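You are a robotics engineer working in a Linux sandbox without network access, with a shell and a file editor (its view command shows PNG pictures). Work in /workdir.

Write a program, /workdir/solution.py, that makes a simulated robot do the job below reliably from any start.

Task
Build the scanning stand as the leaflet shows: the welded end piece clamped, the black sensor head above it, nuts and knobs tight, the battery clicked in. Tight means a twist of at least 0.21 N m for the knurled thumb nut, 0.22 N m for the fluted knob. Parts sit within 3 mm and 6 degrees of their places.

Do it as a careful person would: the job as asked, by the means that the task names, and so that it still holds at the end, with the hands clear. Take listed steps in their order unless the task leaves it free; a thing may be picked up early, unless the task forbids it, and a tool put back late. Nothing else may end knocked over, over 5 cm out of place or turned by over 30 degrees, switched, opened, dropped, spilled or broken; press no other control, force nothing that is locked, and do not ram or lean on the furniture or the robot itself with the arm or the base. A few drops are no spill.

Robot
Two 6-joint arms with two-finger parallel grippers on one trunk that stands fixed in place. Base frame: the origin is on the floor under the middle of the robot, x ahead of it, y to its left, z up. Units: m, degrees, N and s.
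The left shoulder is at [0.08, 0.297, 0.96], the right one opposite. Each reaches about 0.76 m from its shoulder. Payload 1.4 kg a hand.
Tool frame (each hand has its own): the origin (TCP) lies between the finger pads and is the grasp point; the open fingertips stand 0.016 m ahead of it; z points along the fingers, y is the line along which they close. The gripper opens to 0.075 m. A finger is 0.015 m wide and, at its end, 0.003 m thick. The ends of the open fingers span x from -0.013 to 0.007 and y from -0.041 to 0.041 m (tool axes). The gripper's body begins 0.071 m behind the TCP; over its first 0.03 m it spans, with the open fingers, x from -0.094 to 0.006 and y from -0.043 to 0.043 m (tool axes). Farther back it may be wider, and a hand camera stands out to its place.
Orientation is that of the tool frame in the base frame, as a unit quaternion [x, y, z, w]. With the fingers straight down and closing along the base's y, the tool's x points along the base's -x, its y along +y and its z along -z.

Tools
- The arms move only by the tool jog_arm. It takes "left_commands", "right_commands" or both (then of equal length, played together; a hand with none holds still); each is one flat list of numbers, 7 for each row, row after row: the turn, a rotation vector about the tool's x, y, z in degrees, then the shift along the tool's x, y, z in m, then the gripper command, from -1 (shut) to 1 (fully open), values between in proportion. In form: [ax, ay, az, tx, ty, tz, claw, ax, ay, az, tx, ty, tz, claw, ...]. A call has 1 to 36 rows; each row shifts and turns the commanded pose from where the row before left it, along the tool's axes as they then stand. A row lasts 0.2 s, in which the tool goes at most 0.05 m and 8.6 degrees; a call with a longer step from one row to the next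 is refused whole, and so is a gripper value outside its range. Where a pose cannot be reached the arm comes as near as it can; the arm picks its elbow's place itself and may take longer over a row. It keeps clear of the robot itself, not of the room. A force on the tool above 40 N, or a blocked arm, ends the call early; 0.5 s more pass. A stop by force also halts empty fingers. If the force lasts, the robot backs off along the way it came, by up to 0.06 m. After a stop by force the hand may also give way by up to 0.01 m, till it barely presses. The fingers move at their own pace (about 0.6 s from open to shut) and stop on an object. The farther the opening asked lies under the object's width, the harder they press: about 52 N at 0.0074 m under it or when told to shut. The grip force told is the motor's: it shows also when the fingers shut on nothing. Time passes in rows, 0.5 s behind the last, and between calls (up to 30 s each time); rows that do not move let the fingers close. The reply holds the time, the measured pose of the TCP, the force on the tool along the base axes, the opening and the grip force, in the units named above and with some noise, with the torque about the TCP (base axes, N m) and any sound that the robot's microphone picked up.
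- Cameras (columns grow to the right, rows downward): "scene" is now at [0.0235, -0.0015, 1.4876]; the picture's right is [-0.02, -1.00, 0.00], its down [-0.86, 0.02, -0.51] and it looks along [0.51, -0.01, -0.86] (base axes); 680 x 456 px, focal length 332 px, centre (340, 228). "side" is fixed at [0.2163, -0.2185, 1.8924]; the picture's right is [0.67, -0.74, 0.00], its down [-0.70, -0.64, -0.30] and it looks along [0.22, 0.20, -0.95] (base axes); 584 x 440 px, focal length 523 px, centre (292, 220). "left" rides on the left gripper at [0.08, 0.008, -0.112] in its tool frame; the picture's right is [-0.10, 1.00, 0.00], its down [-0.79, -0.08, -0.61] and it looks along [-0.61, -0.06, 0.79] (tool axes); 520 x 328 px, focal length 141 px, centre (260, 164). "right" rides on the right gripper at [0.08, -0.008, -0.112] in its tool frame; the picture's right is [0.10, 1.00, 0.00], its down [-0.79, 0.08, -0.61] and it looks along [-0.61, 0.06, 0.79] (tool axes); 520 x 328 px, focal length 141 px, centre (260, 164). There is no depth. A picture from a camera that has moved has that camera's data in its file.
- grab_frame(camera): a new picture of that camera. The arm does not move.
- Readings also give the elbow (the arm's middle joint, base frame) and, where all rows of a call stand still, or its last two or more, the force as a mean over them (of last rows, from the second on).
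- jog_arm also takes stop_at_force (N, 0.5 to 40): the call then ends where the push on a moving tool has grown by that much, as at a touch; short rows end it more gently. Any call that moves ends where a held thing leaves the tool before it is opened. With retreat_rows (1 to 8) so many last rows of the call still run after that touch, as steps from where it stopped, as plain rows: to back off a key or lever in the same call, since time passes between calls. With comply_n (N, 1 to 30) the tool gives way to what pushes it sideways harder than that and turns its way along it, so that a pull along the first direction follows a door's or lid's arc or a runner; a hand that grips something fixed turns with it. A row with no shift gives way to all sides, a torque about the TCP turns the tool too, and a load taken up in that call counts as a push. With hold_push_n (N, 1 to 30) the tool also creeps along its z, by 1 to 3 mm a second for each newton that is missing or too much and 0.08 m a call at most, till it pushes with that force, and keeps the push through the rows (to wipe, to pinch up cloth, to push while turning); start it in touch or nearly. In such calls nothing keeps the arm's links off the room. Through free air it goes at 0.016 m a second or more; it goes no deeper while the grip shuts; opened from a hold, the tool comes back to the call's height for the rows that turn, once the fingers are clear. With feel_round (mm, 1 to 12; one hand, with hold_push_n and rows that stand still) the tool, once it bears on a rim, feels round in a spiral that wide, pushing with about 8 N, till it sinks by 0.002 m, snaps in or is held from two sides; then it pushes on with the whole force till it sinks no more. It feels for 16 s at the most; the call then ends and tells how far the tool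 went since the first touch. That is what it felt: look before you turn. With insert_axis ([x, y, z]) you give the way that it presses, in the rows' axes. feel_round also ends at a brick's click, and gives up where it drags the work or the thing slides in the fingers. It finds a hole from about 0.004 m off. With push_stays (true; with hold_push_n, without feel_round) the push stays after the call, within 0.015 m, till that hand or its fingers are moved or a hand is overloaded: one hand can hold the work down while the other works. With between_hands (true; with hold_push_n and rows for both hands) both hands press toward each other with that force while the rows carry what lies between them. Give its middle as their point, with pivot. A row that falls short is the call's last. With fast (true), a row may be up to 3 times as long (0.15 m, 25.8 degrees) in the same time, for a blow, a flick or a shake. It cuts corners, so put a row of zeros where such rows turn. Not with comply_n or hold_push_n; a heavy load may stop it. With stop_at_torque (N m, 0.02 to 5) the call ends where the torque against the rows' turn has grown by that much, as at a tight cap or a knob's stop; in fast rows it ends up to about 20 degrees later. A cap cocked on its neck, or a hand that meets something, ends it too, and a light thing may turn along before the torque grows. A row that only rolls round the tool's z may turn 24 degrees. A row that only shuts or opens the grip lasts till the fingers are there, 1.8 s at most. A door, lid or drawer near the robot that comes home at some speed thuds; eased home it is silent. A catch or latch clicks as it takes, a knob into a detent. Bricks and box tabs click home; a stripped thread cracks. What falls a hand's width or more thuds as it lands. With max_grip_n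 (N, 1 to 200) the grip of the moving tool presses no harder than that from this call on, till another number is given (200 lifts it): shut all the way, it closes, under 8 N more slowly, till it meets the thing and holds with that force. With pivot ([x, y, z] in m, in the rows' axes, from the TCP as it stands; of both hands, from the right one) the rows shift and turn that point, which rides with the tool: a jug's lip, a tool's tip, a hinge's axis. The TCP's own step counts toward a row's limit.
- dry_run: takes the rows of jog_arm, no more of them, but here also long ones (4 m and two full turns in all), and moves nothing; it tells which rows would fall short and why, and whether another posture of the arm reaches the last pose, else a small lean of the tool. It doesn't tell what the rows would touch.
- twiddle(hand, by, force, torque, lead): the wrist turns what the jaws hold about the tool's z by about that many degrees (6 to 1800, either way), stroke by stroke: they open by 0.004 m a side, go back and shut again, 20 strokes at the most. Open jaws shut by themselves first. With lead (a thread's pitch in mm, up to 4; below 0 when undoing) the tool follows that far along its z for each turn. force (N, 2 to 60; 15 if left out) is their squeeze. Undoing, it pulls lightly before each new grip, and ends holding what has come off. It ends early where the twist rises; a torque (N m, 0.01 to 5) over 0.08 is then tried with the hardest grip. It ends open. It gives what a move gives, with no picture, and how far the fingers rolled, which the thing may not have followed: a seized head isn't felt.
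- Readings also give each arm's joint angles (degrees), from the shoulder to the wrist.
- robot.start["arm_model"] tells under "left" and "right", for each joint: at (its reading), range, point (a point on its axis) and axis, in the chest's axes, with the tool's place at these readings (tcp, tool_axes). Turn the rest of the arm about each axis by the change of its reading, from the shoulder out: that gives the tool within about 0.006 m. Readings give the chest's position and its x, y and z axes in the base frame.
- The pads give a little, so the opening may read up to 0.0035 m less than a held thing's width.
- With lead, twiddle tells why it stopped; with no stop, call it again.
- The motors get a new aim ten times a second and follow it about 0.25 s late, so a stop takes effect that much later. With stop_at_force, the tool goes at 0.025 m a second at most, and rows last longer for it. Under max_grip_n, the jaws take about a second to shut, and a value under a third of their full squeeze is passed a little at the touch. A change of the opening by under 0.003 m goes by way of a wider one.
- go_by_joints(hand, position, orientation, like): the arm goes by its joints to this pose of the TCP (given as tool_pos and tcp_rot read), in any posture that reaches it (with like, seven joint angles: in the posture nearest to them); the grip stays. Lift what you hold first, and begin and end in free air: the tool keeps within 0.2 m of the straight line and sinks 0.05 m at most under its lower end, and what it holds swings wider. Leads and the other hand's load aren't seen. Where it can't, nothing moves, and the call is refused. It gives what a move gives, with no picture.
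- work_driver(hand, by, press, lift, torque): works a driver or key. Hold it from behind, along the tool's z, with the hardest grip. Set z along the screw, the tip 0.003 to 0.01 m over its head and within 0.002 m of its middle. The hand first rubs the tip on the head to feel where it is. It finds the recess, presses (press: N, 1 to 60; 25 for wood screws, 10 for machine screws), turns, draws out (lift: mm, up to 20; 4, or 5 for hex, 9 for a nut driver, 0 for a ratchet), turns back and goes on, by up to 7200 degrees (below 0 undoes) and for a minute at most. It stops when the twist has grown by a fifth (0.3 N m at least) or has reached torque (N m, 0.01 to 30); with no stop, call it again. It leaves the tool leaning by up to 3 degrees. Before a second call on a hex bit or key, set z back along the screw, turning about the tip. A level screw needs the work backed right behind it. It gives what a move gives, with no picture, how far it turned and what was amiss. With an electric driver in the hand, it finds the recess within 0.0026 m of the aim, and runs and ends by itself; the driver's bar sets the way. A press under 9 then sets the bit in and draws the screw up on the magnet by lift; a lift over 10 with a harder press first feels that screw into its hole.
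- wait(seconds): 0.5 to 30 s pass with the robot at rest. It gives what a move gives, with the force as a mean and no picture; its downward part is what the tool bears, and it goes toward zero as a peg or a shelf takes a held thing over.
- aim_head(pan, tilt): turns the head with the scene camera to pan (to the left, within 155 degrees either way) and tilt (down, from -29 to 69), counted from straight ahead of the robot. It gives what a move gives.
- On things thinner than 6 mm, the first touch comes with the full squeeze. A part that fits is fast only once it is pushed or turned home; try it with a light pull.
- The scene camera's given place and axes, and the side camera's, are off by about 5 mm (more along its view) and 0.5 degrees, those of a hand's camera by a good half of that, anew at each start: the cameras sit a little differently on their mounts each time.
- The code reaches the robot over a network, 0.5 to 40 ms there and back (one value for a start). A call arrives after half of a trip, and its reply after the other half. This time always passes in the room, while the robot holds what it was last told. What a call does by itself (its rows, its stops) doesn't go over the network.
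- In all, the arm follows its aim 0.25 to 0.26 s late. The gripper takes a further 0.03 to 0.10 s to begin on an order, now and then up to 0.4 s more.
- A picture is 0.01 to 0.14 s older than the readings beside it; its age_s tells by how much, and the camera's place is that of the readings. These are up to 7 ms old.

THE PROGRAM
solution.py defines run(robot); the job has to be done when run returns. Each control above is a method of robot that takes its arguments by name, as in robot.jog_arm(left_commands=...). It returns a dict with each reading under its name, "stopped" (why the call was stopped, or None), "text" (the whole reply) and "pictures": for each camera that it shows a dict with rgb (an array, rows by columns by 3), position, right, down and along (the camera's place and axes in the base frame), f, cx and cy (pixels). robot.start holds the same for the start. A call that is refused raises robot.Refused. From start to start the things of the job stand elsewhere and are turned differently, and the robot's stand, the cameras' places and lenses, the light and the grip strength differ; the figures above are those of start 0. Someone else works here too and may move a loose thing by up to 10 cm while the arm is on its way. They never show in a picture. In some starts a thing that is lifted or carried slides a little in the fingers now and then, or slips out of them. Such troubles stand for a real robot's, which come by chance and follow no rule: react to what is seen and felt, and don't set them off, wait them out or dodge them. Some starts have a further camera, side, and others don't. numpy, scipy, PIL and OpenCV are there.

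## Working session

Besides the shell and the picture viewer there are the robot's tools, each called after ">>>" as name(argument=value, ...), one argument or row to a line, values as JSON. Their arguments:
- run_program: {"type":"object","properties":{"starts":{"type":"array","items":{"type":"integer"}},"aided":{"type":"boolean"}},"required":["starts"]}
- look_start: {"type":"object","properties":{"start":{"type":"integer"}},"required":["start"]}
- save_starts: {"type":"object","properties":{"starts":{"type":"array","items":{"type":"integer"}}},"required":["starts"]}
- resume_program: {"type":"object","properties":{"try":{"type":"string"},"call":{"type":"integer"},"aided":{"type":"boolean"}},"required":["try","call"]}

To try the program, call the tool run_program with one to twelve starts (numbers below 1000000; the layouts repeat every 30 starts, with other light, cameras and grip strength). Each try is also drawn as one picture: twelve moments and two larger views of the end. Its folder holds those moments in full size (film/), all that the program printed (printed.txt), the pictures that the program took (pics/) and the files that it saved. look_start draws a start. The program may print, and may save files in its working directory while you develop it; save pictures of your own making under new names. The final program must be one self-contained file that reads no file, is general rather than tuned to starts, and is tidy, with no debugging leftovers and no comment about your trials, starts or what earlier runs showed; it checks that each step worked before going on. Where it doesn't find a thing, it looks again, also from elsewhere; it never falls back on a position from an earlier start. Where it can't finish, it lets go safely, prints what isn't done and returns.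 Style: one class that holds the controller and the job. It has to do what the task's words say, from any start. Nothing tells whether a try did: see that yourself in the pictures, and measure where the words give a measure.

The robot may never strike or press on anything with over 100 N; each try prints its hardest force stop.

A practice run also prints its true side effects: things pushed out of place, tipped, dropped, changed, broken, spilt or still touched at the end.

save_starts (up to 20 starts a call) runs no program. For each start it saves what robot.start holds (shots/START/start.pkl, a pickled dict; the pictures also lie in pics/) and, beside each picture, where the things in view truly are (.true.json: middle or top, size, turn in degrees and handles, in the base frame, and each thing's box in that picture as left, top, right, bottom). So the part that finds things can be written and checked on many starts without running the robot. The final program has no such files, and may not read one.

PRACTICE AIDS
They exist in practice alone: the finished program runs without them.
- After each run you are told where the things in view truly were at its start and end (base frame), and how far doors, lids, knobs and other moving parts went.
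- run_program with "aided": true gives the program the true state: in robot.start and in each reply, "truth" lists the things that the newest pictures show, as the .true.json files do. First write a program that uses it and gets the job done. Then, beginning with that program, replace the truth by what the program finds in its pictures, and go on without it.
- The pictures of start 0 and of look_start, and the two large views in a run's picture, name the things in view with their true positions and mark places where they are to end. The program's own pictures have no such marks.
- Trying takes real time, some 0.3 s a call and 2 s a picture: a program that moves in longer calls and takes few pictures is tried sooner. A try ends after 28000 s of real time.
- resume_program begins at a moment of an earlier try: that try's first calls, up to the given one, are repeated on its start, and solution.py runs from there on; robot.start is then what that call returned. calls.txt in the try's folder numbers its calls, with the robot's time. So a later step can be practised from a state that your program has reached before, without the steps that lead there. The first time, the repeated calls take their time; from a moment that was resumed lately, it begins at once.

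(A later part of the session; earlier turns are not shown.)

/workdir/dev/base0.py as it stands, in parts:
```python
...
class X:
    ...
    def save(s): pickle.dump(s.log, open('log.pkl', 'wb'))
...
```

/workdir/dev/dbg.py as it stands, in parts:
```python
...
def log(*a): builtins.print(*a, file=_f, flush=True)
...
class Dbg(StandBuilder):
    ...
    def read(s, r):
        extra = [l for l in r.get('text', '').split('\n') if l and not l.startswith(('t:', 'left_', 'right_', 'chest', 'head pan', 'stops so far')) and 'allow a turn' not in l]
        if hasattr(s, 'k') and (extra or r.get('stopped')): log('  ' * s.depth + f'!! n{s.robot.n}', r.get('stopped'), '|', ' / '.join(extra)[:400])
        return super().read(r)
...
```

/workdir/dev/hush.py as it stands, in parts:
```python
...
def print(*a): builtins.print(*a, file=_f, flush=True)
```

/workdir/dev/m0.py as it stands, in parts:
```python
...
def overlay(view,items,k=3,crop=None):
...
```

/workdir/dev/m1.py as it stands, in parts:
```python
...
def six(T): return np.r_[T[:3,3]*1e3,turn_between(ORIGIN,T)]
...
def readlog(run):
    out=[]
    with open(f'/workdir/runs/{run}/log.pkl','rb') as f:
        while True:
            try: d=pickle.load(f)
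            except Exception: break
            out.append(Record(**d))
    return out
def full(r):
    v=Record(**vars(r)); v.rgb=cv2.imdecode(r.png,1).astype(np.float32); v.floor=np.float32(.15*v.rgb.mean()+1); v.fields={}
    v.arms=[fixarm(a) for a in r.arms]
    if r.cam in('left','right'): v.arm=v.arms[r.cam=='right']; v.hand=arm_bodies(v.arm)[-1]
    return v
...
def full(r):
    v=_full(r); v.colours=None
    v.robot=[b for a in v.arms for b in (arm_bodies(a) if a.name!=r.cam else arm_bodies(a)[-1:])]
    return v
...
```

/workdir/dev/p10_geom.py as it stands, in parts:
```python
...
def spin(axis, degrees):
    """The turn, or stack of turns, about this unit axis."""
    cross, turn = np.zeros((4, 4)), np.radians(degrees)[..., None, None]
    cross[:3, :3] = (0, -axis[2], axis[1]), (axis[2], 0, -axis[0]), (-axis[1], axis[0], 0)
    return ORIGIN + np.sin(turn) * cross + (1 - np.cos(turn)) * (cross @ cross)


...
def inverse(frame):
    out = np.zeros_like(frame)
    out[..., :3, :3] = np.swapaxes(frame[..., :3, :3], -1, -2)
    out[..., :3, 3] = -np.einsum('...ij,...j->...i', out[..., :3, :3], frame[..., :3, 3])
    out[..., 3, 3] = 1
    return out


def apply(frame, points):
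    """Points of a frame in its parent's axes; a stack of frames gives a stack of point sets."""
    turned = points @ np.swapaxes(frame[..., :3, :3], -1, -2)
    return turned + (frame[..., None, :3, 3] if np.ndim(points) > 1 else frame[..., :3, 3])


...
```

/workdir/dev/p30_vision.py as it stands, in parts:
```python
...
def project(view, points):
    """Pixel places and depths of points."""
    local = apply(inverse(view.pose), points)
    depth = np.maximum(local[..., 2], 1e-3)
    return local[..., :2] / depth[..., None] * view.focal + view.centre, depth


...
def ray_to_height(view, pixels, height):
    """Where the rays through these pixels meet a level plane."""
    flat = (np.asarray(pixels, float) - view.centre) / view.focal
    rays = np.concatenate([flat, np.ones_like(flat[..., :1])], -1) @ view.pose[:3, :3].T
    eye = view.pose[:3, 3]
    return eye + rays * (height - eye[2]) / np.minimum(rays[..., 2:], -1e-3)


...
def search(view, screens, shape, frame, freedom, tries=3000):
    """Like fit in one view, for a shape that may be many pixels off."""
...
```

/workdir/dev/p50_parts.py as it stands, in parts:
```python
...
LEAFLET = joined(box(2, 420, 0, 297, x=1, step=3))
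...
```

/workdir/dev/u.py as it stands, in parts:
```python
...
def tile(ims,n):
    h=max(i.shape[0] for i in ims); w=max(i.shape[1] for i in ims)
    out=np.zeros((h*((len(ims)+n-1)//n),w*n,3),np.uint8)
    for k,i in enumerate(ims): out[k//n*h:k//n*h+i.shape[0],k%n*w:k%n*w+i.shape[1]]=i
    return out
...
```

```bash
cd /workdir/dev; cat dbg.py e12.py m1.py res.sh; cat e15.py
```

```text
import pickle, time, builtins, traceback
np.set_printoptions(precision=1,suppress=True,linewidth=200,floatmode='fixed')
T0 = time.time(); _f = open('out.txt', 'w')
def log(*a): builtins.print(*a, file=_f, flush=True)
def six(T): return np.r_[T[:3,3]*1e3,turn_between(ORIGIN,T)]
class Spy:
    def __init__(s, r): s.r = r; s.start = r.start; s.Refused = r.Refused; s.n = 0; s.t = 0; s.truth = []; s.last = None
    def __getattr__(s, name):
        def call(**k):
            out = getattr(s.r, name)(**k); s.n += 1; s.t = out.get('t', s.t)
            if name == 'grab_frame': s.truth = out.get('truth') or []
            else: s.last = out
            return out
        return call
def short(x):
    if isinstance(x, Record): return getattr(x, 'name', None) or (f'found {x.found:.2f}/{x.count} amt {x.amounts}' if hasattr(x, 'found') else f'{x.arm.name} grip{six(x.grip.tool)} -> {six(x.end)} seat {getattr(x,"seat",0)} c{getattr(x,"cost",0):.1f} q{posture(x.arm,x.end@x.grip.tool)}' if hasattr(x,'end') else f'grip{six(x.tool)}' if hasattr(x, 'width') else f'target{six(x.pose)} seat {x.seat}' if hasattr(x, 'seat') else 'R')
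    if isinstance(x, np.ndarray): return str(six(x) if x.shape == (4, 4) else x * 1e3)
    if isinstance(x, (list, tuple)): return ' '.join(short(y) for y in x)
    return f'{x:.4g}' if isinstance(x, float) else '' if callable(x) or isinstance(x, dict) or x is None else str(x)
class Dbg(StandBuilder):
    def __init__(s, robot): super().__init__(Spy(robot)); s.file = open('log.pkl', 'wb'); s.k = 0; s.depth = 0
    def keep(s, view, **more):
        d = {k: v for k, v in vars(view).items() if k in ('pose', 'focal', 'centre', 'anchored')}
        d['png'] = cv2.imencode('.png', view.rgb.astype(np.uint8))[1]
        d.update(n=s.robot.n, truth=s.robot.truth, parts=[(p.name, p.pose, p.seat) for p in s.parts], leaflet=s.fixtures[-1][1],
                 held=[(a.part.name, a.part.pose) for a in s.arms if a.part],
                 arms=[{k: v for k, v in vars(a).items() if k not in ('part', 'spread')} for a in s.arms], **more)
        pickle.dump(d, s.file); s.file.flush(); s.k += 1
    def look(s, arm, far=False):
        before = arm.tool; v = super().look(arm, far)
        log('  ' * s.depth + f'look#{s.k}', arm.name[0], *([np.r_[(arm.tool[:3,3]-before[:3,3])*1e3, turn_between(before, arm.tool)]] if v.anchored else []))
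        s.keep(v, cam=arm.name); return v
    def overview(s):
        v = super().overview(); log('  ' * s.depth + f'scene#{s.k}'); s.keep(v, cam='scene'); return v
    def read(s, r):
        extra = [l for l in r.get('text', '').split('\n') if l and not l.startswith(('t:', 'left_', 'right_', 'chest', 'head pan', 'stops so far')) and 'allow a turn' not in l]
        if hasattr(s, 'k') and (extra or r.get('stopped')): log('  ' * s.depth + f'!! n{s.robot.n}', r.get('stopped'), '|', ' / '.join(extra)[:400])
        return super().read(r)
    def bear(s, arm, frame, force, rows=2):
        r = super().bear(arm, frame, force, rows); g = getattr(s, 'goal', None)
        if g is not None: log('  ' * s.depth + 'b', force, '>', np.r_[offset(arm.part, g) * 1e3, turn_between(g, arm.part.pose)], f'{arm.force[2]:.1f}')
        return r
    def follow(s, arm, path, free=True, **o):
        d = arm.drag.copy(); r = super().follow(arm, path, free, **o)
        if free and arm.part and arm.part.kind.weight > .9:
            v = strain(arm.posture, apply(arm.hold, arm.part.kind.shape.middle), Z); log('  ' * s.depth + f'weight {((arm.command - arm.joints - arm.ways * DRAG) / DRAG) @ (v / DRAG) / ((v / DRAG) @ (v / DRAG)):.1f}')
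        return r
    def twist(s, arm, part):
        t = super().twist(arm, part); log('  ' * s.depth + f'twist {t:.2f}'); return t
    def height_on_stud(s, arm, part, seat):
        h = super().height_on_stud(arm, part, seat); log('  ' * s.depth + f'height {h*1e3:.1f} t{s.robot.t:.0f}', [(t['centre'][2], t['yaw']) for t in s.robot.truth if t['name'] == part.name and t['centre'][2] > .78]); return h
    def place(s, move):
        s.goal = move.end; a = move.arm
        log('  ' * s.depth + f'place n{s.robot.n} t{s.robot.t:.0f} gap {a.gap*1e3:.1f} force', a.force, 'hold err', six(a.hold @ a.grip.tool)); super().place(move)
    def check_hold(s, arm, slack=1.):
        b = super().check_hold(arm, slack); g = getattr(s, 'goal', ORIGIN)
        log('  ' * s.depth + 'hold', short(b), '>', np.r_[offset(arm.part, g) * 1e3, turn_between(g, arm.part.pose)], f'{arm.force[2]:.1f}'); return b
    def sitting(s, views, part):
        r = super().sitting(views, part); sc, b = s.note
        log('  ' * s.depth + f'sitting {part.name} {r is not None} score {sc:.2f} found {b.found:.2f}/{b.count}', np.r_[-offset(part, b.pose) * 1e3, turn_between(part.pose, b.pose)], s.true(part)); return r
    def true(s, part):
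        T = [(np.array(t['centre']) - BENCH, t['yaw']) for t in s.robot.truth if t['name'] == part.name]
        c, y = min(T, key=lambda t: np.linalg.norm(t[0] - middle_of(part)), default=(None, 0))
        return '' if c is None else f'true-mine {(c - middle_of(part)) * 1e3} yaw {y}'
    def measure(s, views, part):
        super().measure(views, part); log('  ' * s.depth + 'measured', part.name, six(part.pose), f'{part.score:.1f}', s.true(part))
    def checkpoint(s):
        s.read(s.robot.wait(seconds=.5))
        P = list({id(p): p for p in s.parts + list(s.lost.values())}.values())
        for p in P: del p.kind
        pickle.dump({k: v for k, v in vars(s).items() if k not in ('robot', 'file', 'k', 'depth', 'mishaps') and not callable(v)}, open(f'state{s.robot.n}.pkl', 'wb')); log('CHECKPOINT', s.robot.n, f'real {time.time() - T0:.0f} cpu {time.process_time():.0f}')
        for p in s.parts + list(s.lost.values()): p.kind = KINDS[p.name]
    def restore(s, path):
        vars(s).update(pickle.load(open(path, 'rb'))); s.robot.n = int(path.split('state')[-1][:-4])
        for p in s.parts + list(s.lost.values()): p.kind = KINDS[p.name]
        for a in s.arms: a.signs = (-a.side, 1, 1, 1, a.side, a.side)
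        s.read(s.robot.start)
def traced(name, entry):
    def call(s, *a, **k):
        if entry: log('  ' * s.depth + f'{name} n{s.robot.n} t{s.robot.t:.0f}', short(a))
        s.depth += entry
        try: out = getattr(StandBuilder, name)(s, *a, **k)
        except Exception as e:
            if not hasattr(e, 'told'): e.told = 1; log('  ' * s.depth + 'RAISED', name, repr(e), '' if type(e) in (RuntimeError, LookupError) else traceback.format_exc())
            raise
        finally: s.depth -= entry
        if short(out): log('  ' * (s.depth + entry) + name + ' ->', short(out))
        return out
    if hasattr(StandBuilder, name): setattr(Dbg, name, call)
for _n in 'calibrate inspect enter plan pick insert release screw recover confirm fetch survey fit_part hook sink put_down drag snap let_go'.split(): traced(_n, 1)
for _n in 'track lifting dragging park lay_out prepare'.split(): traced(_n, 0)
class Over(BaseException): pass
def run(robot):
    global BENCH
    P=[t['centre'] for t in robot.start.get('truth') or [] if t['name']=='square post']
    BENCH=np.array([round(P[0][0]-.595,2)+.482,round(min(p[1] for p in P)-.286,2),.74]) if P else np.zeros(3); log('bench',BENCH*1e3)
    s=Dbg(robot); fit_part=s.fit_part; rec=s.recover
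    def capped(*a):
        if s.robot.t>CAP: raise Over
        s.checkpoint(); fit_part(*a)
    def recover():
        rec()
        if s.robot.t>CAP: raise Over
    s.fit_part=capped; s.recover=recover
    try:
        s.build()
        log('END',s.robot.t)
    except Over: log('OVER',s.robot.t)
    except Exception: log(traceback.format_exc())
CAP=4000
import glob,pickle,time,u,sys
exec(''.join(open(f).read() for f in sorted(glob.glob('/workdir/dev/p[0-9]*.py'))))
np.set_printoptions(precision=2,suppress=True,linewidth=200,floatmode='fixed',sign=' ')
_s=open('/workdir/dev/m0.py').read(); exec(_s[_s.index('def overlay'):_s.index('def locate')]+_s[_s.index('def sharp'):])
def six(T): return np.r_[T[:3,3]*1e3,turn_between(ORIGIN,T)]
def bench(s):
    P=[t for t in u.truth(s%30) if t['name']=='square post']; return np.array([round(P[0]['centre'][0]-.595,2)+.482,round(min(p['centre'][1] for p in P)-.286,2),.74])
def readlog(run):
    out=[]
    with open(f'/workdir/runs/{run}/log.pkl','rb') as f:
        while True:
            try: d=pickle.load(f)
            except Exception: break
            out.append(Record(**d))
    return out
def full(r):
    v=Record(**vars(r)); v.rgb=cv2.imdecode(r.png,1).astype(np.float32); v.floor=np.float32(.15*v.rgb.mean()+1); v.fields={}
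    v.arms=[fixarm(a) for a in r.arms]
    if r.cam in('left','right'): v.arm=v.arms[r.cam=='right']; v.hand=arm_bodies(v.arm)[-1]
    return v
_full=full
def full(r):
    v=_full(r); v.colours=None
    v.robot=[b for a in v.arms for b in (arm_bodies(a) if a.name!=r.cam else arm_bodies(a)[-1:])]
    return v
def mock(l):
    s=StandBuilder.__new__(StandBuilder); s.parts=[]; s.lost={}; s.fixtures=[(TABLE,ORIGIN),(PLATE,ORIGIN),(RACKS,ORIGIN),(LEAFLET,l.leaflet)]; s.chance=np.random.default_rng(0)
    s.arms=[fixarm(a) for a in l.arms]; s.trunk=[(TRUNK,s.arms[0].foot@inverse(s.arms[0].stand))]; return s
def mid(p): return apply(p.pose,p.kind.shape.middle)
def truths(L,s):
    T=[]
    for l in L:
        for t in l.truth:
            n=[k for k in KINDS if k.split()[-1] in t['name']]
            if n and all(np.linalg.norm(np.array(t['centre'])-o['centre'])>.008 for o in T): T.append({**t,'name':n[0],'c':np.array(t['centre'])-bench(s)})
    return T
def fixarm(a):
    a=Record(**{**a,'part':None})
    if a.errors.ndim==2: a.errors=np.r_[a.errors[:6].ravel(),0]; a.posture=posture(a,a.tool)
    return a
def ideal(s,c=0.,short=0.):
    b=StandBuilder.__new__(StandBuilder); b.parts=[]; b.lost={}; b.chance=np.random.default_rng(0); W=pose(-bench(s))
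    b.fixtures=[(TABLE,ORIGIN),(PLATE,ORIGIN),(RACKS,ORIGIN),(LEAFLET,pose((.2,0,0),30*Y))]; b.trunk=[(TRUNK,W)]
    b.arms=[b.new_arm('left',1),b.new_arm('right',-1)]
    for a in b.arms:
        a.foot=W@a.stand; a.errors=0*USUAL; a.errors[6]=c; a.errors[SHORT]=short; a.joints=np.array([48*a.side,-3,9,-42,0,0.]); a.sides=np.zeros(6); a.gap=.075; b.locate(a)
    return b
def restored(path):
    s=StandBuilder.__new__(StandBuilder); vars(s).update(pickle.load(open(path,'rb')))
    for p in s.parts: p.kind=KINDS[p.name]
    return s
# res.sh RUN CALL NSTEPS [SECONDS]: dev build that resumes a checkpoint and does the next steps
cd /workdir/dev
python3 - "$@" <<'P'
import sys,base64,zlib,u,numpy as np
run,n,k=sys.argv[1:4]; s=int(run.split('start')[1]); cap=(sys.argv+[900])[4]
P=[t for t in u.truth(s%30) if t['name']=='square post']; B=[round(P[0]['centre'][0]-.595,2)+.482,round(min(p['centre'][1] for p in P)-.286,2),.74]
open('e14.py','w').write(f'''class Over(BaseException): pass
BENCH=np.array({B})
def run(robot):
    import base64,zlib
    open('state{n}.pkl','wb').write(zlib.decompress(base64.b64decode({base64.b64encode(zlib.compress(open(f"/workdir/runs/{run}/state{n}.pkl","rb").read()))!r})))
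    s=Dbg(robot); s.restore('state{n}.pkl'); t0=robot.start['t']; fit_part=s.fit_part
    def capped(*a):
        if s.robot.t>t0+{cap}: raise Over
        s.checkpoint(); fit_part(*a)
    steps=[(n,i) for n in KINDS for i in range(len(KINDS[n].seats)) if not any((p.name,p.seat)==(n,i) for p in s.parts)][:{k}]
    try:
        for st in steps:
            if not s.persist(capped,*st,tries=6): break
        log('END',s.robot.t)
    except Over: log('OVER',s.robot.t)
    except Exception: log(traceback.format_exc())
''')
P
sh build.sh e14.py
BENCH=np.array([.482,.1,.74])
def run(robot):
    s=Dbg(robot); s.restore('/workdir/runs/036_start64/state871.pkl'); s.overview()
    for k in range(2): s.close_views(np.array([.068,.062,.04]),.087)
    r=np.random.default_rng(1)
    for name,at in (('fluted knob',(-.035,-.045)),('battery',(-.015,-.115)),('fluted knob',(-.03,.03)),('square post',(-.05,.16)),('black sensor head',(-.1,-.03))):
        try:
            part=s.inspect(s.loose(name)[0]); arm=min(s.arms,key=lambda a:s.grip_costs(a,part,part.pose,part.kind.grips)[0].min())
            g=part.kind.grips[s.grip_costs(arm,part,part.pose,part.kind.grips)[0].argmin()]
            m=s.move(arm,part,g,Record(pose=part.pose,depth=0,seat=None)); s.pick(part,m)
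            T=pose((*at,.09))@spin(Z,np.arange(0,360,10.))[:,None]@spin(Y,np.array([10.,20,30]))@g.tool; T=T.reshape(-1,4,4)
            s.travel(arm,T[s.pose_costs(arm,T,g.width,.01,s.bodies(arm)).argmin()]); arm.part=None; s.drop_from_list(part); s.open_to(arm,.075)
            log('DROPPED',name); s.overview()
            for k in range(2): s.close_views(np.array([*at,.04]),max(part.kind.shape.radius,.04))
        except Exception: log(traceback.format_exc())
```

```bash
cd /workdir/dev; cp -r /workdir/dev /workdir/dev_bak9; cat u.py | head -40; sed -n '/def overlay/,/def locate/p' m0.py; cat an63.py; cat an71.py; grep -n "survey\|measured square\|RAISED" /workdir/runs/036_start64/out.txt | tail -30 | cut -c1-150
```

```text
import pickle, json, glob, cv2, numpy as np
def load(s): return pickle.load(open(f'/workdir/shots/{s}/start.pkl','rb'))
def truth(s):
    seen={}
    for f in glob.glob(f'/workdir/shots/{s}/pics/*.true.json'):
        for t in json.load(open(f))['things']:
            seen[(t['name'],tuple(t.get('centre',t.get('top',[]))))]=t
    return [seen[k] for k in sorted(seen)]
def proj(p,X):
    d=np.asarray(X)-p['position']; z=d@p['along']
    return np.stack([p['cx']+p['f']*(d@p['right'])/z,p['cy']+p['f']*(d@p['down'])/z],-1)
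def ray(p,u,v):
    d=np.array(p['along'])+np.array(p['right'])*(u-p['cx'])/p['f']+np.array(p['down'])*(v-p['cy'])/p['f']
    return d/np.linalg.norm(d)
def back(p,u,v,z):
    d=ray(p,u,v); return np.array(p['position'])+d*(z-p['position'][2])/d[2]
def ortho(p,z,x0=0.2,x1=0.9,y0=-0.7,y1=0.7,res=0.002):
    xs=np.arange(x1,x0,-res); ys=np.arange(y1,y0,-res)
    X=np.stack([*np.meshgrid(xs,ys,indexing='ij'),np.full((len(xs),len(ys)),z)],-1)
    uv=proj(p,X).astype(np.float32)-0.5
    return cv2.remap(p['rgb'],uv[...,0],uv[...,1],cv2.INTER_CUBIC)
def save(n,im,k=1):
    if k!=1: im=cv2.resize(im,None,fx=k,fy=k,interpolation=cv2.INTER_CUBIC)
    cv2.imwrite(f'/workdir/v/{n}.png',im[...,::-1] if im.ndim==3 else im)
def tile(ims,n):
    h=max(i.shape[0] for i in ims); w=max(i.shape[1] for i in ims)
    out=np.zeros((h*((len(ims)+n-1)//n),w*n,3),np.uint8)
    for k,i in enumerate(ims): out[k//n*h:k//n*h+i.shape[0],k%n*w:k%n*w+i.shape[1]]=i
    return out
def look(p,target,half,n=400):
    """virtual upright view toward target; half = half width in m at the target's distance"""
    a=np.array(target,float)-p['position']; d=np.linalg.norm(a); a/=d
    r=np.cross(a,[0,0,1.]); r/=np.linalg.norm(r); dn=np.cross(a,r)
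    t=(np.arange(n)+.5-n/2)/(n/2)*half
    X=np.array(target)+t[None,:,None]*r+t[:,None,None]*dn
    uv=proj(p,X).astype(np.float32)-0.5
    return cv2.remap(p['rgb'],uv[...,0],uv[...,1],cv2.INTER_CUBIC)
def overlay(view,items,k=3,crop=None):
    im=cv2.resize(view.rgb,None,fx=k,fy=k,interpolation=cv2.INTER_CUBIC); im=(255*(im.clip(0,255)/255)**.7).astype(np.uint8)
    for sh,fr,scr in items:
        pl,_=outline(view,sh,fr,scr,1500)
        for p in project(view,apply(fr,pl))[0]:
            x,y=np.round((p+.5)*k-.5).astype(int); im[y:y+1+(k>4),x:x+1+(k>4)]=(0,255,0)
    if crop is not None:
        c,h=crop; x,y=((project(view,c)[0]+.5)*k).astype(int); im=cv2.getRectSubPix(im,(2*h,2*h),(int(x),int(y)))
    return im
def locate(view,sh,F,scr,sig=(.012,3.5),n=4000):
# an63.py word RUN:k,k : whole pictures with that part's outline
exec(open('m1.py').read())
ims=[]
for a in sys.argv[2:]:
    run,ks=a.split(':'); L=readlog(run)
    for k in map(int,ks.split(',')):
        l=L[k]; v=full(l); im=overlay(v,[(KINDS[p[0]].shape,p[1],v.robot) for p in l.parts if sys.argv[1] in p[0]],2)
        im=cv2.resize(im,(676,426),interpolation=cv2.INTER_AREA); cv2.putText(im,f'{run[4:]} {k}',(5,20),0,.6,(255,0,255),2); ims.append(im)
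u.save('a',u.tile(ims,3))
from m1 import *
import re
np.set_printoptions(precision=1)
for d in sorted(glob.glob('/workdir/runs/036_*')):
    fs=sorted(glob.glob(d+'/state*'),key=lambda f:int(re.search(r'state(\d+)',f)[1])); st=int(d.split('start')[1]); out=[]
    for f in (fs[0],fs[-1]):
        s=restored(f)
        for a in s.arms:
            F=small_motion(a.errors[FOOT])@a.foot; loss=SPANS[0]-(SPANS-a.errors[SHORT]*straightness(BENDS)**2)[32:].max()
            out.append('%s S%.0f L%.0f'%(((F[:3,3]+bench(st)-a.stand[:3,3])*1e3).round().astype(int).tolist(),a.errors[SHORT]*1e3,loss*1e3))
    print(st,'scene',((a.foot[:3,3]+bench(st)-a.stand[:3,3])*1e3).round().astype(int).tolist(),' | '.join(out))
340:  RAISED fit_part LookupError('the welded end piece slipped out of the fingers') 
344:  survey n368 t642 welded end piece
786:    measured square post [113.0 286.2   4.4   0.1   0.0   0.2] 3.0 true-mine [ 0.0 -0.1 -0.9] yaw -90.0
800:  RAISED fit_part LookupError('the square post slipped out of the fingers') 
804:  survey n871 t1541 square post
809:      RAISED inspect LookupError('the square post is not where it was') 
821:      RAISED inspect LookupError('the square post is not where it was') 
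825:      measured square post [ 226.7 -157.2   11.7    6.1   89.8   -6.6] 2.1 true-mine [-244.3  231.4   28.3] yaw -78.0
830:    measured square post [ 225.0 -156.9   11.5    5.5   89.9   -7.2] 1.9 true-mine [-242.6  231.1   28.5] yaw -78.0
836:    RAISED fetch RuntimeError('no hand can get at the square post') 
843:    measured square post [ 221.4 -157.6   13.7    5.1   90.0   -7.3] 2.0 true-mine [-239.1  231.6   26.5] yaw -78.0
877:    measured square post [ 223.7 -156.5   11.7    5.4   89.8   -7.4] 2.0 true-mine [-241.3  230.8   28.1] yaw -78.0
883:    RAISED fetch RuntimeError('no hand can get at the square post') 
890:    measured square post [ 222.7 -157.0   12.5    5.6   89.7   -7.3] 1.9 true-mine [-240.3  231.4   27.2] yaw -78.0
896:    RAISED fetch RuntimeError('no hand can get at the square post') 
903:    measured square post [ 220.2 -155.7   11.1    5.7   89.8   -7.2] 1.9 true-mine [-237.8  230.0   28.7] yaw -78.0
909:    RAISED fetch RuntimeError('no hand can get at the square post') 
916:    measured square post [ 220.3 -156.3   12.1    5.7   89.8   -7.0] 2.1 true-mine [-238.0  230.5   27.8] yaw -78.0
922:    RAISED fetch RuntimeError('no hand can get at the square post') 
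929:    measured square post [ 221.5 -156.2   11.9    5.9   89.7   -7.0] 2.0 true-mine [-239.1  230.6   27.9] yaw -78.0
935:    RAISED fetch RuntimeError('no hand can get at the square post') 
942:    measured square post [ 221.7 -156.9   12.4    6.0   89.5   -6.9] 1.8 true-mine [-239.3  231.2   27.1] yaw -78.0
948:    RAISED fetch RuntimeError('no hand can get at the square post') 
955:    measured square post [ 217.2 -156.3   12.8    6.2   89.3   -7.1] 1.8 true-mine [-234.8  231.1   26.4] yaw -78.0
986:    measured square post [ 221.4 -155.6   10.6    6.2   89.1   -7.1] 1.7 true-mine [-239.0  230.5   28.2] yaw -78.0
992:    RAISED fetch RuntimeError('no hand can get at the square post') 
999:    measured square post [ 215.6 -155.5   12.0    6.4   88.9   -7.2] 1.8 true-mine [-233.1  230.5   26.6] yaw -78.0
1030:    measured square post [ 215.0 -155.8   12.4    6.2   89.7   -6.6] 1.9 true-mine [-232.6  230.0   27.3] yaw -78.0
1061:    measured square post [ 215.2 -155.6   12.1    6.3   89.7   -6.5] 2.0 true-mine [-232.8  229.9   27.6] yaw -78.0
1073:    RAISED inspect LookupError('the square post is not where it was') 
```

View /workdir/start0/pics/000_side.png

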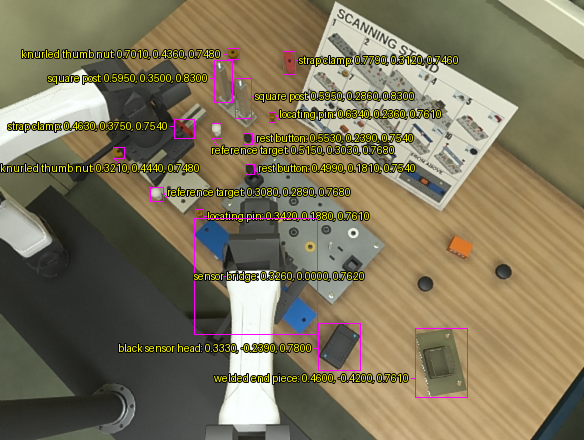

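```bash
cd /workdir/dev; sed -n 796,832p /workdir/runs/036_start64/out.txt | cut -c1-110; grep -n "scene#" /workdir/runs/036_start64/out.txt | head; cat > /tmp/a.py <<'E'
exec(open('m1.py').read())
L=readlog('036_start64'); print(six(L[-1].leaflet))
import re
txt=open('/workdir/runs/036_start64/out.txt').read().split('\n')
ks=[int(re.search(r'look#(\d+)',l)[1]) for l in txt[820:830] if 'look#' in l]
ims=[]
for k in ks[:2]:
    v=full(L[k]); ims.append(overlay(v,[(LEAFLET,L[k].leaflet,[])],3,(np.array([.3,-.15,.02]),300)))
u.save('a',u.tile(ims,2))
E
rm -f /workdir/v/*; PYTHONPATH=. python3 /tmp/a.py
```

```text
  place n863 t1530 gap 17.5 force [-0.3 -0.1 -3.7] hold err [-1.1  0.0 -1.2  0.0 -0.1  0.0]
  look#191 l [ 0.0  0.2 -0.1 -0.0 -0.0  0.1]
  hold found 0.76/128 amt [-0.0 -0.3 -0.2 -0.1  0.1] > [114.8 433.8  20.9   0.0  -0.3  -0.7] -3.7
  !! n866 stopped in row 15 (left hand): the held thing left the tool; the commanded pose is now the measured 
  RAISED fit_part LookupError('the square post slipped out of the fingers') 
recover n866 t1535 
CHECKPOINT 871 real 2421 cpu 423
fit_part n871 t1541 square post 0
  survey n871 t1541 square post
    scene#192
    inspect n874 t1547 square post
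      look#193 l [-0.2  0.1 -0.5  0.0 -0.0  0.0]
      look#194 l [-0.2  0.1 -0.6  0.1  0.1  0.0]
      RAISED inspect LookupError('the square post is not where it was') 
    look#195 l [-0.0 -0.4  0.3  0.1  0.0 -0.0]
    look#196 l [-0.5 -0.2  0.3  0.1  0.1 -0.0]
    look#197 l [ 0.0 -1.0 -0.2 -0.1  0.0 -0.1]
    look#198 l [-1.0  0.3  0.9  0.0  0.2  0.1]
    look#199 l [ 0.4  0.3  0.2 -0.1  0.0  0.0]
    look#200 l [ 0.1  0.0 -0.4  0.0 -0.0 -0.0]
    look#201 r [ 0.1 -0.4 -0.3  0.1 -0.0 -0.0]
    look#202 r [ 0.1  0.2  0.3  0.1 -0.1 -0.0]
    inspect n906 t1612 square post
      look#203 r [ 0.5  0.2  0.8  0.1 -0.2 -0.1]
      look#204 r
      RAISED inspect LookupError('the square post is not where it was') 
    inspect n912 t1624 square post
      look#205 r
      look#206 r [-0.6 -0.1  0.5 -0.0 -0.0  0.0]
      measured square post [ 226.7 -157.2   11.7    6.1   89.8   -6.6] 2.1 true-mine [-244.3  231.4   28.3] ya
      inspect -> square post
  inspect n918 t1638 square post
    look#207 r [-0.3  0.6 -0.3  0.2 -0.0  0.1]
    look#208 r [ 0.1  0.4  0.7  0.0 -0.1 -0.0]
    measured square post [ 225.0 -156.9   11.5    5.5   89.9   -7.2] 1.9 true-mine [-242.6  231.1   28.5] yaw 
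    inspect -> square post
  plan n924 t1649 square post target[   0.0 -148.0   22.0    0.0    0.0    0.0] seat 0
2:scene#0
20:  scene#15
345:    scene#86
805:    scene#192Traceback (most recent call last):
  File "/tmp/a.py", line 1, in <module>
    exec(open('m1.py').read())
    ~~~~^^^^^^^^^^^^^^^^^^^^^^
  File "<string>", line 1, in <module>
  File "/workdir/dev/u.py", line 1, in <module>
    import pickle, json, glob, cv2, numpy as np
ModuleNotFoundError: No module named 'cv2'
```

View /workdir/v/a.png

```text
The path /workdir/v/a.png does not exist. Please provide a valid path.
```

View /workdir/v/a.png

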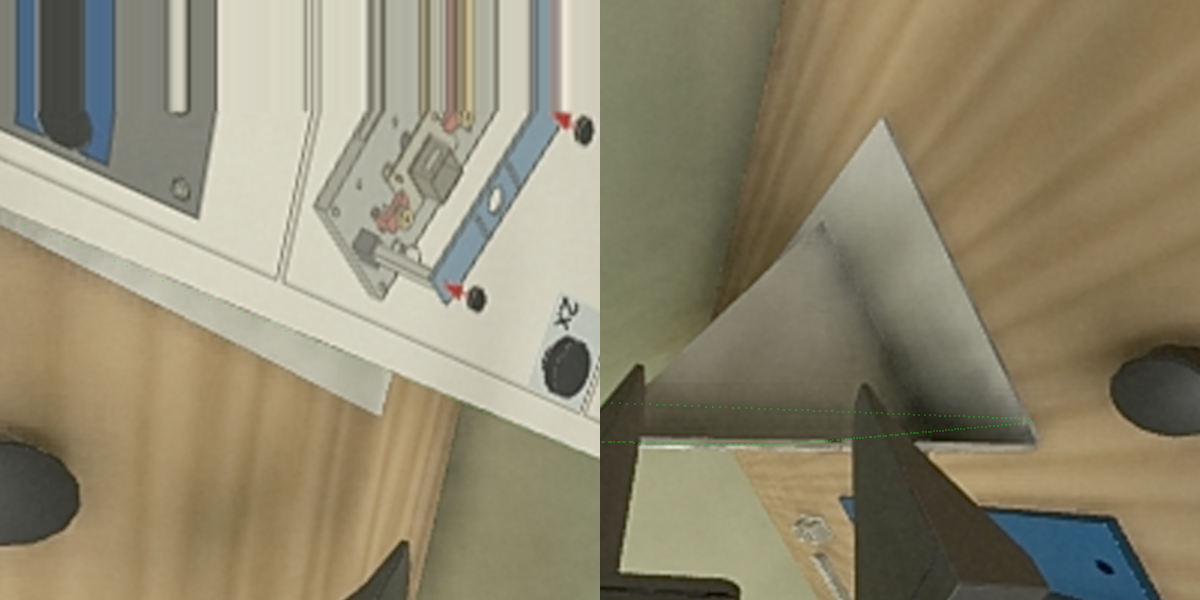

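```bash
cd /workdir/dev; cat > an72.py <<'E'
exec(open('m1.py').read())
L=readlog('036_start64')
for k,px in ((205,(381,413)),(206,(282,120))):
    v=full(L[k]); c=project(v,np.array([.3,-.15,.02]))[0]
    print(apply(spin(Y,30)@inverse(L[k].leaflet),ray_to_height(v,c+(np.array(px)-300)/3,0))*1e3)
M=readlog('039_start64')
S=[full(L[86])]+[full(M[k]) for k in (0,9,18,27,36,45)]
ims=[]
for a,b in zip(S,S[1:]):
    d=np.log(cv2.GaussianBlur(b.rgb,(0,0),.7)+b.floor)-np.log(cv2.GaussianBlur(a.rgb,(0,0),.7)+a.floor)
    print(np.median(d,(0,1)),np.percentile(np.abs(d).max(2),[50,90,99]))
    x,y=project(b,np.zeros(3))[0].astype(int)
    ims+=[cv2.resize(i[y-60:y+100,x-150:x+110],None,fx=1.5,fy=1.5,interpolation=cv2.INTER_CUBIC) for i in (b.rgb.astype(np.uint8),np.repeat((np.abs(d).max(2)*1000).clip(0,255).astype(np.uint8)[...,None],3,2))]
u.save('a',u.tile(ims,4))
E
rm -f /workdir/v/*; python3 an72.py
```

```text
[ 180.96 -211.85   -0.00]
[ 178.90 -210.94    0.00]
[ 0.01  0.01  0.01] [ 0.02  0.04  0.46]
[-0.01 -0.01 -0.01] [ 0.02  0.04  0.26]
[-0.00  0.00  0.00] [ 0.01  0.03  0.20]
[-0.00 -0.00 -0.00] [ 0.01  0.03  0.16]
[ 0.00  0.00  0.00] [ 0.01  0.03  0.20]
[ 0.00  0.00  0.00] [ 0.01  0.04  0.41]
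```

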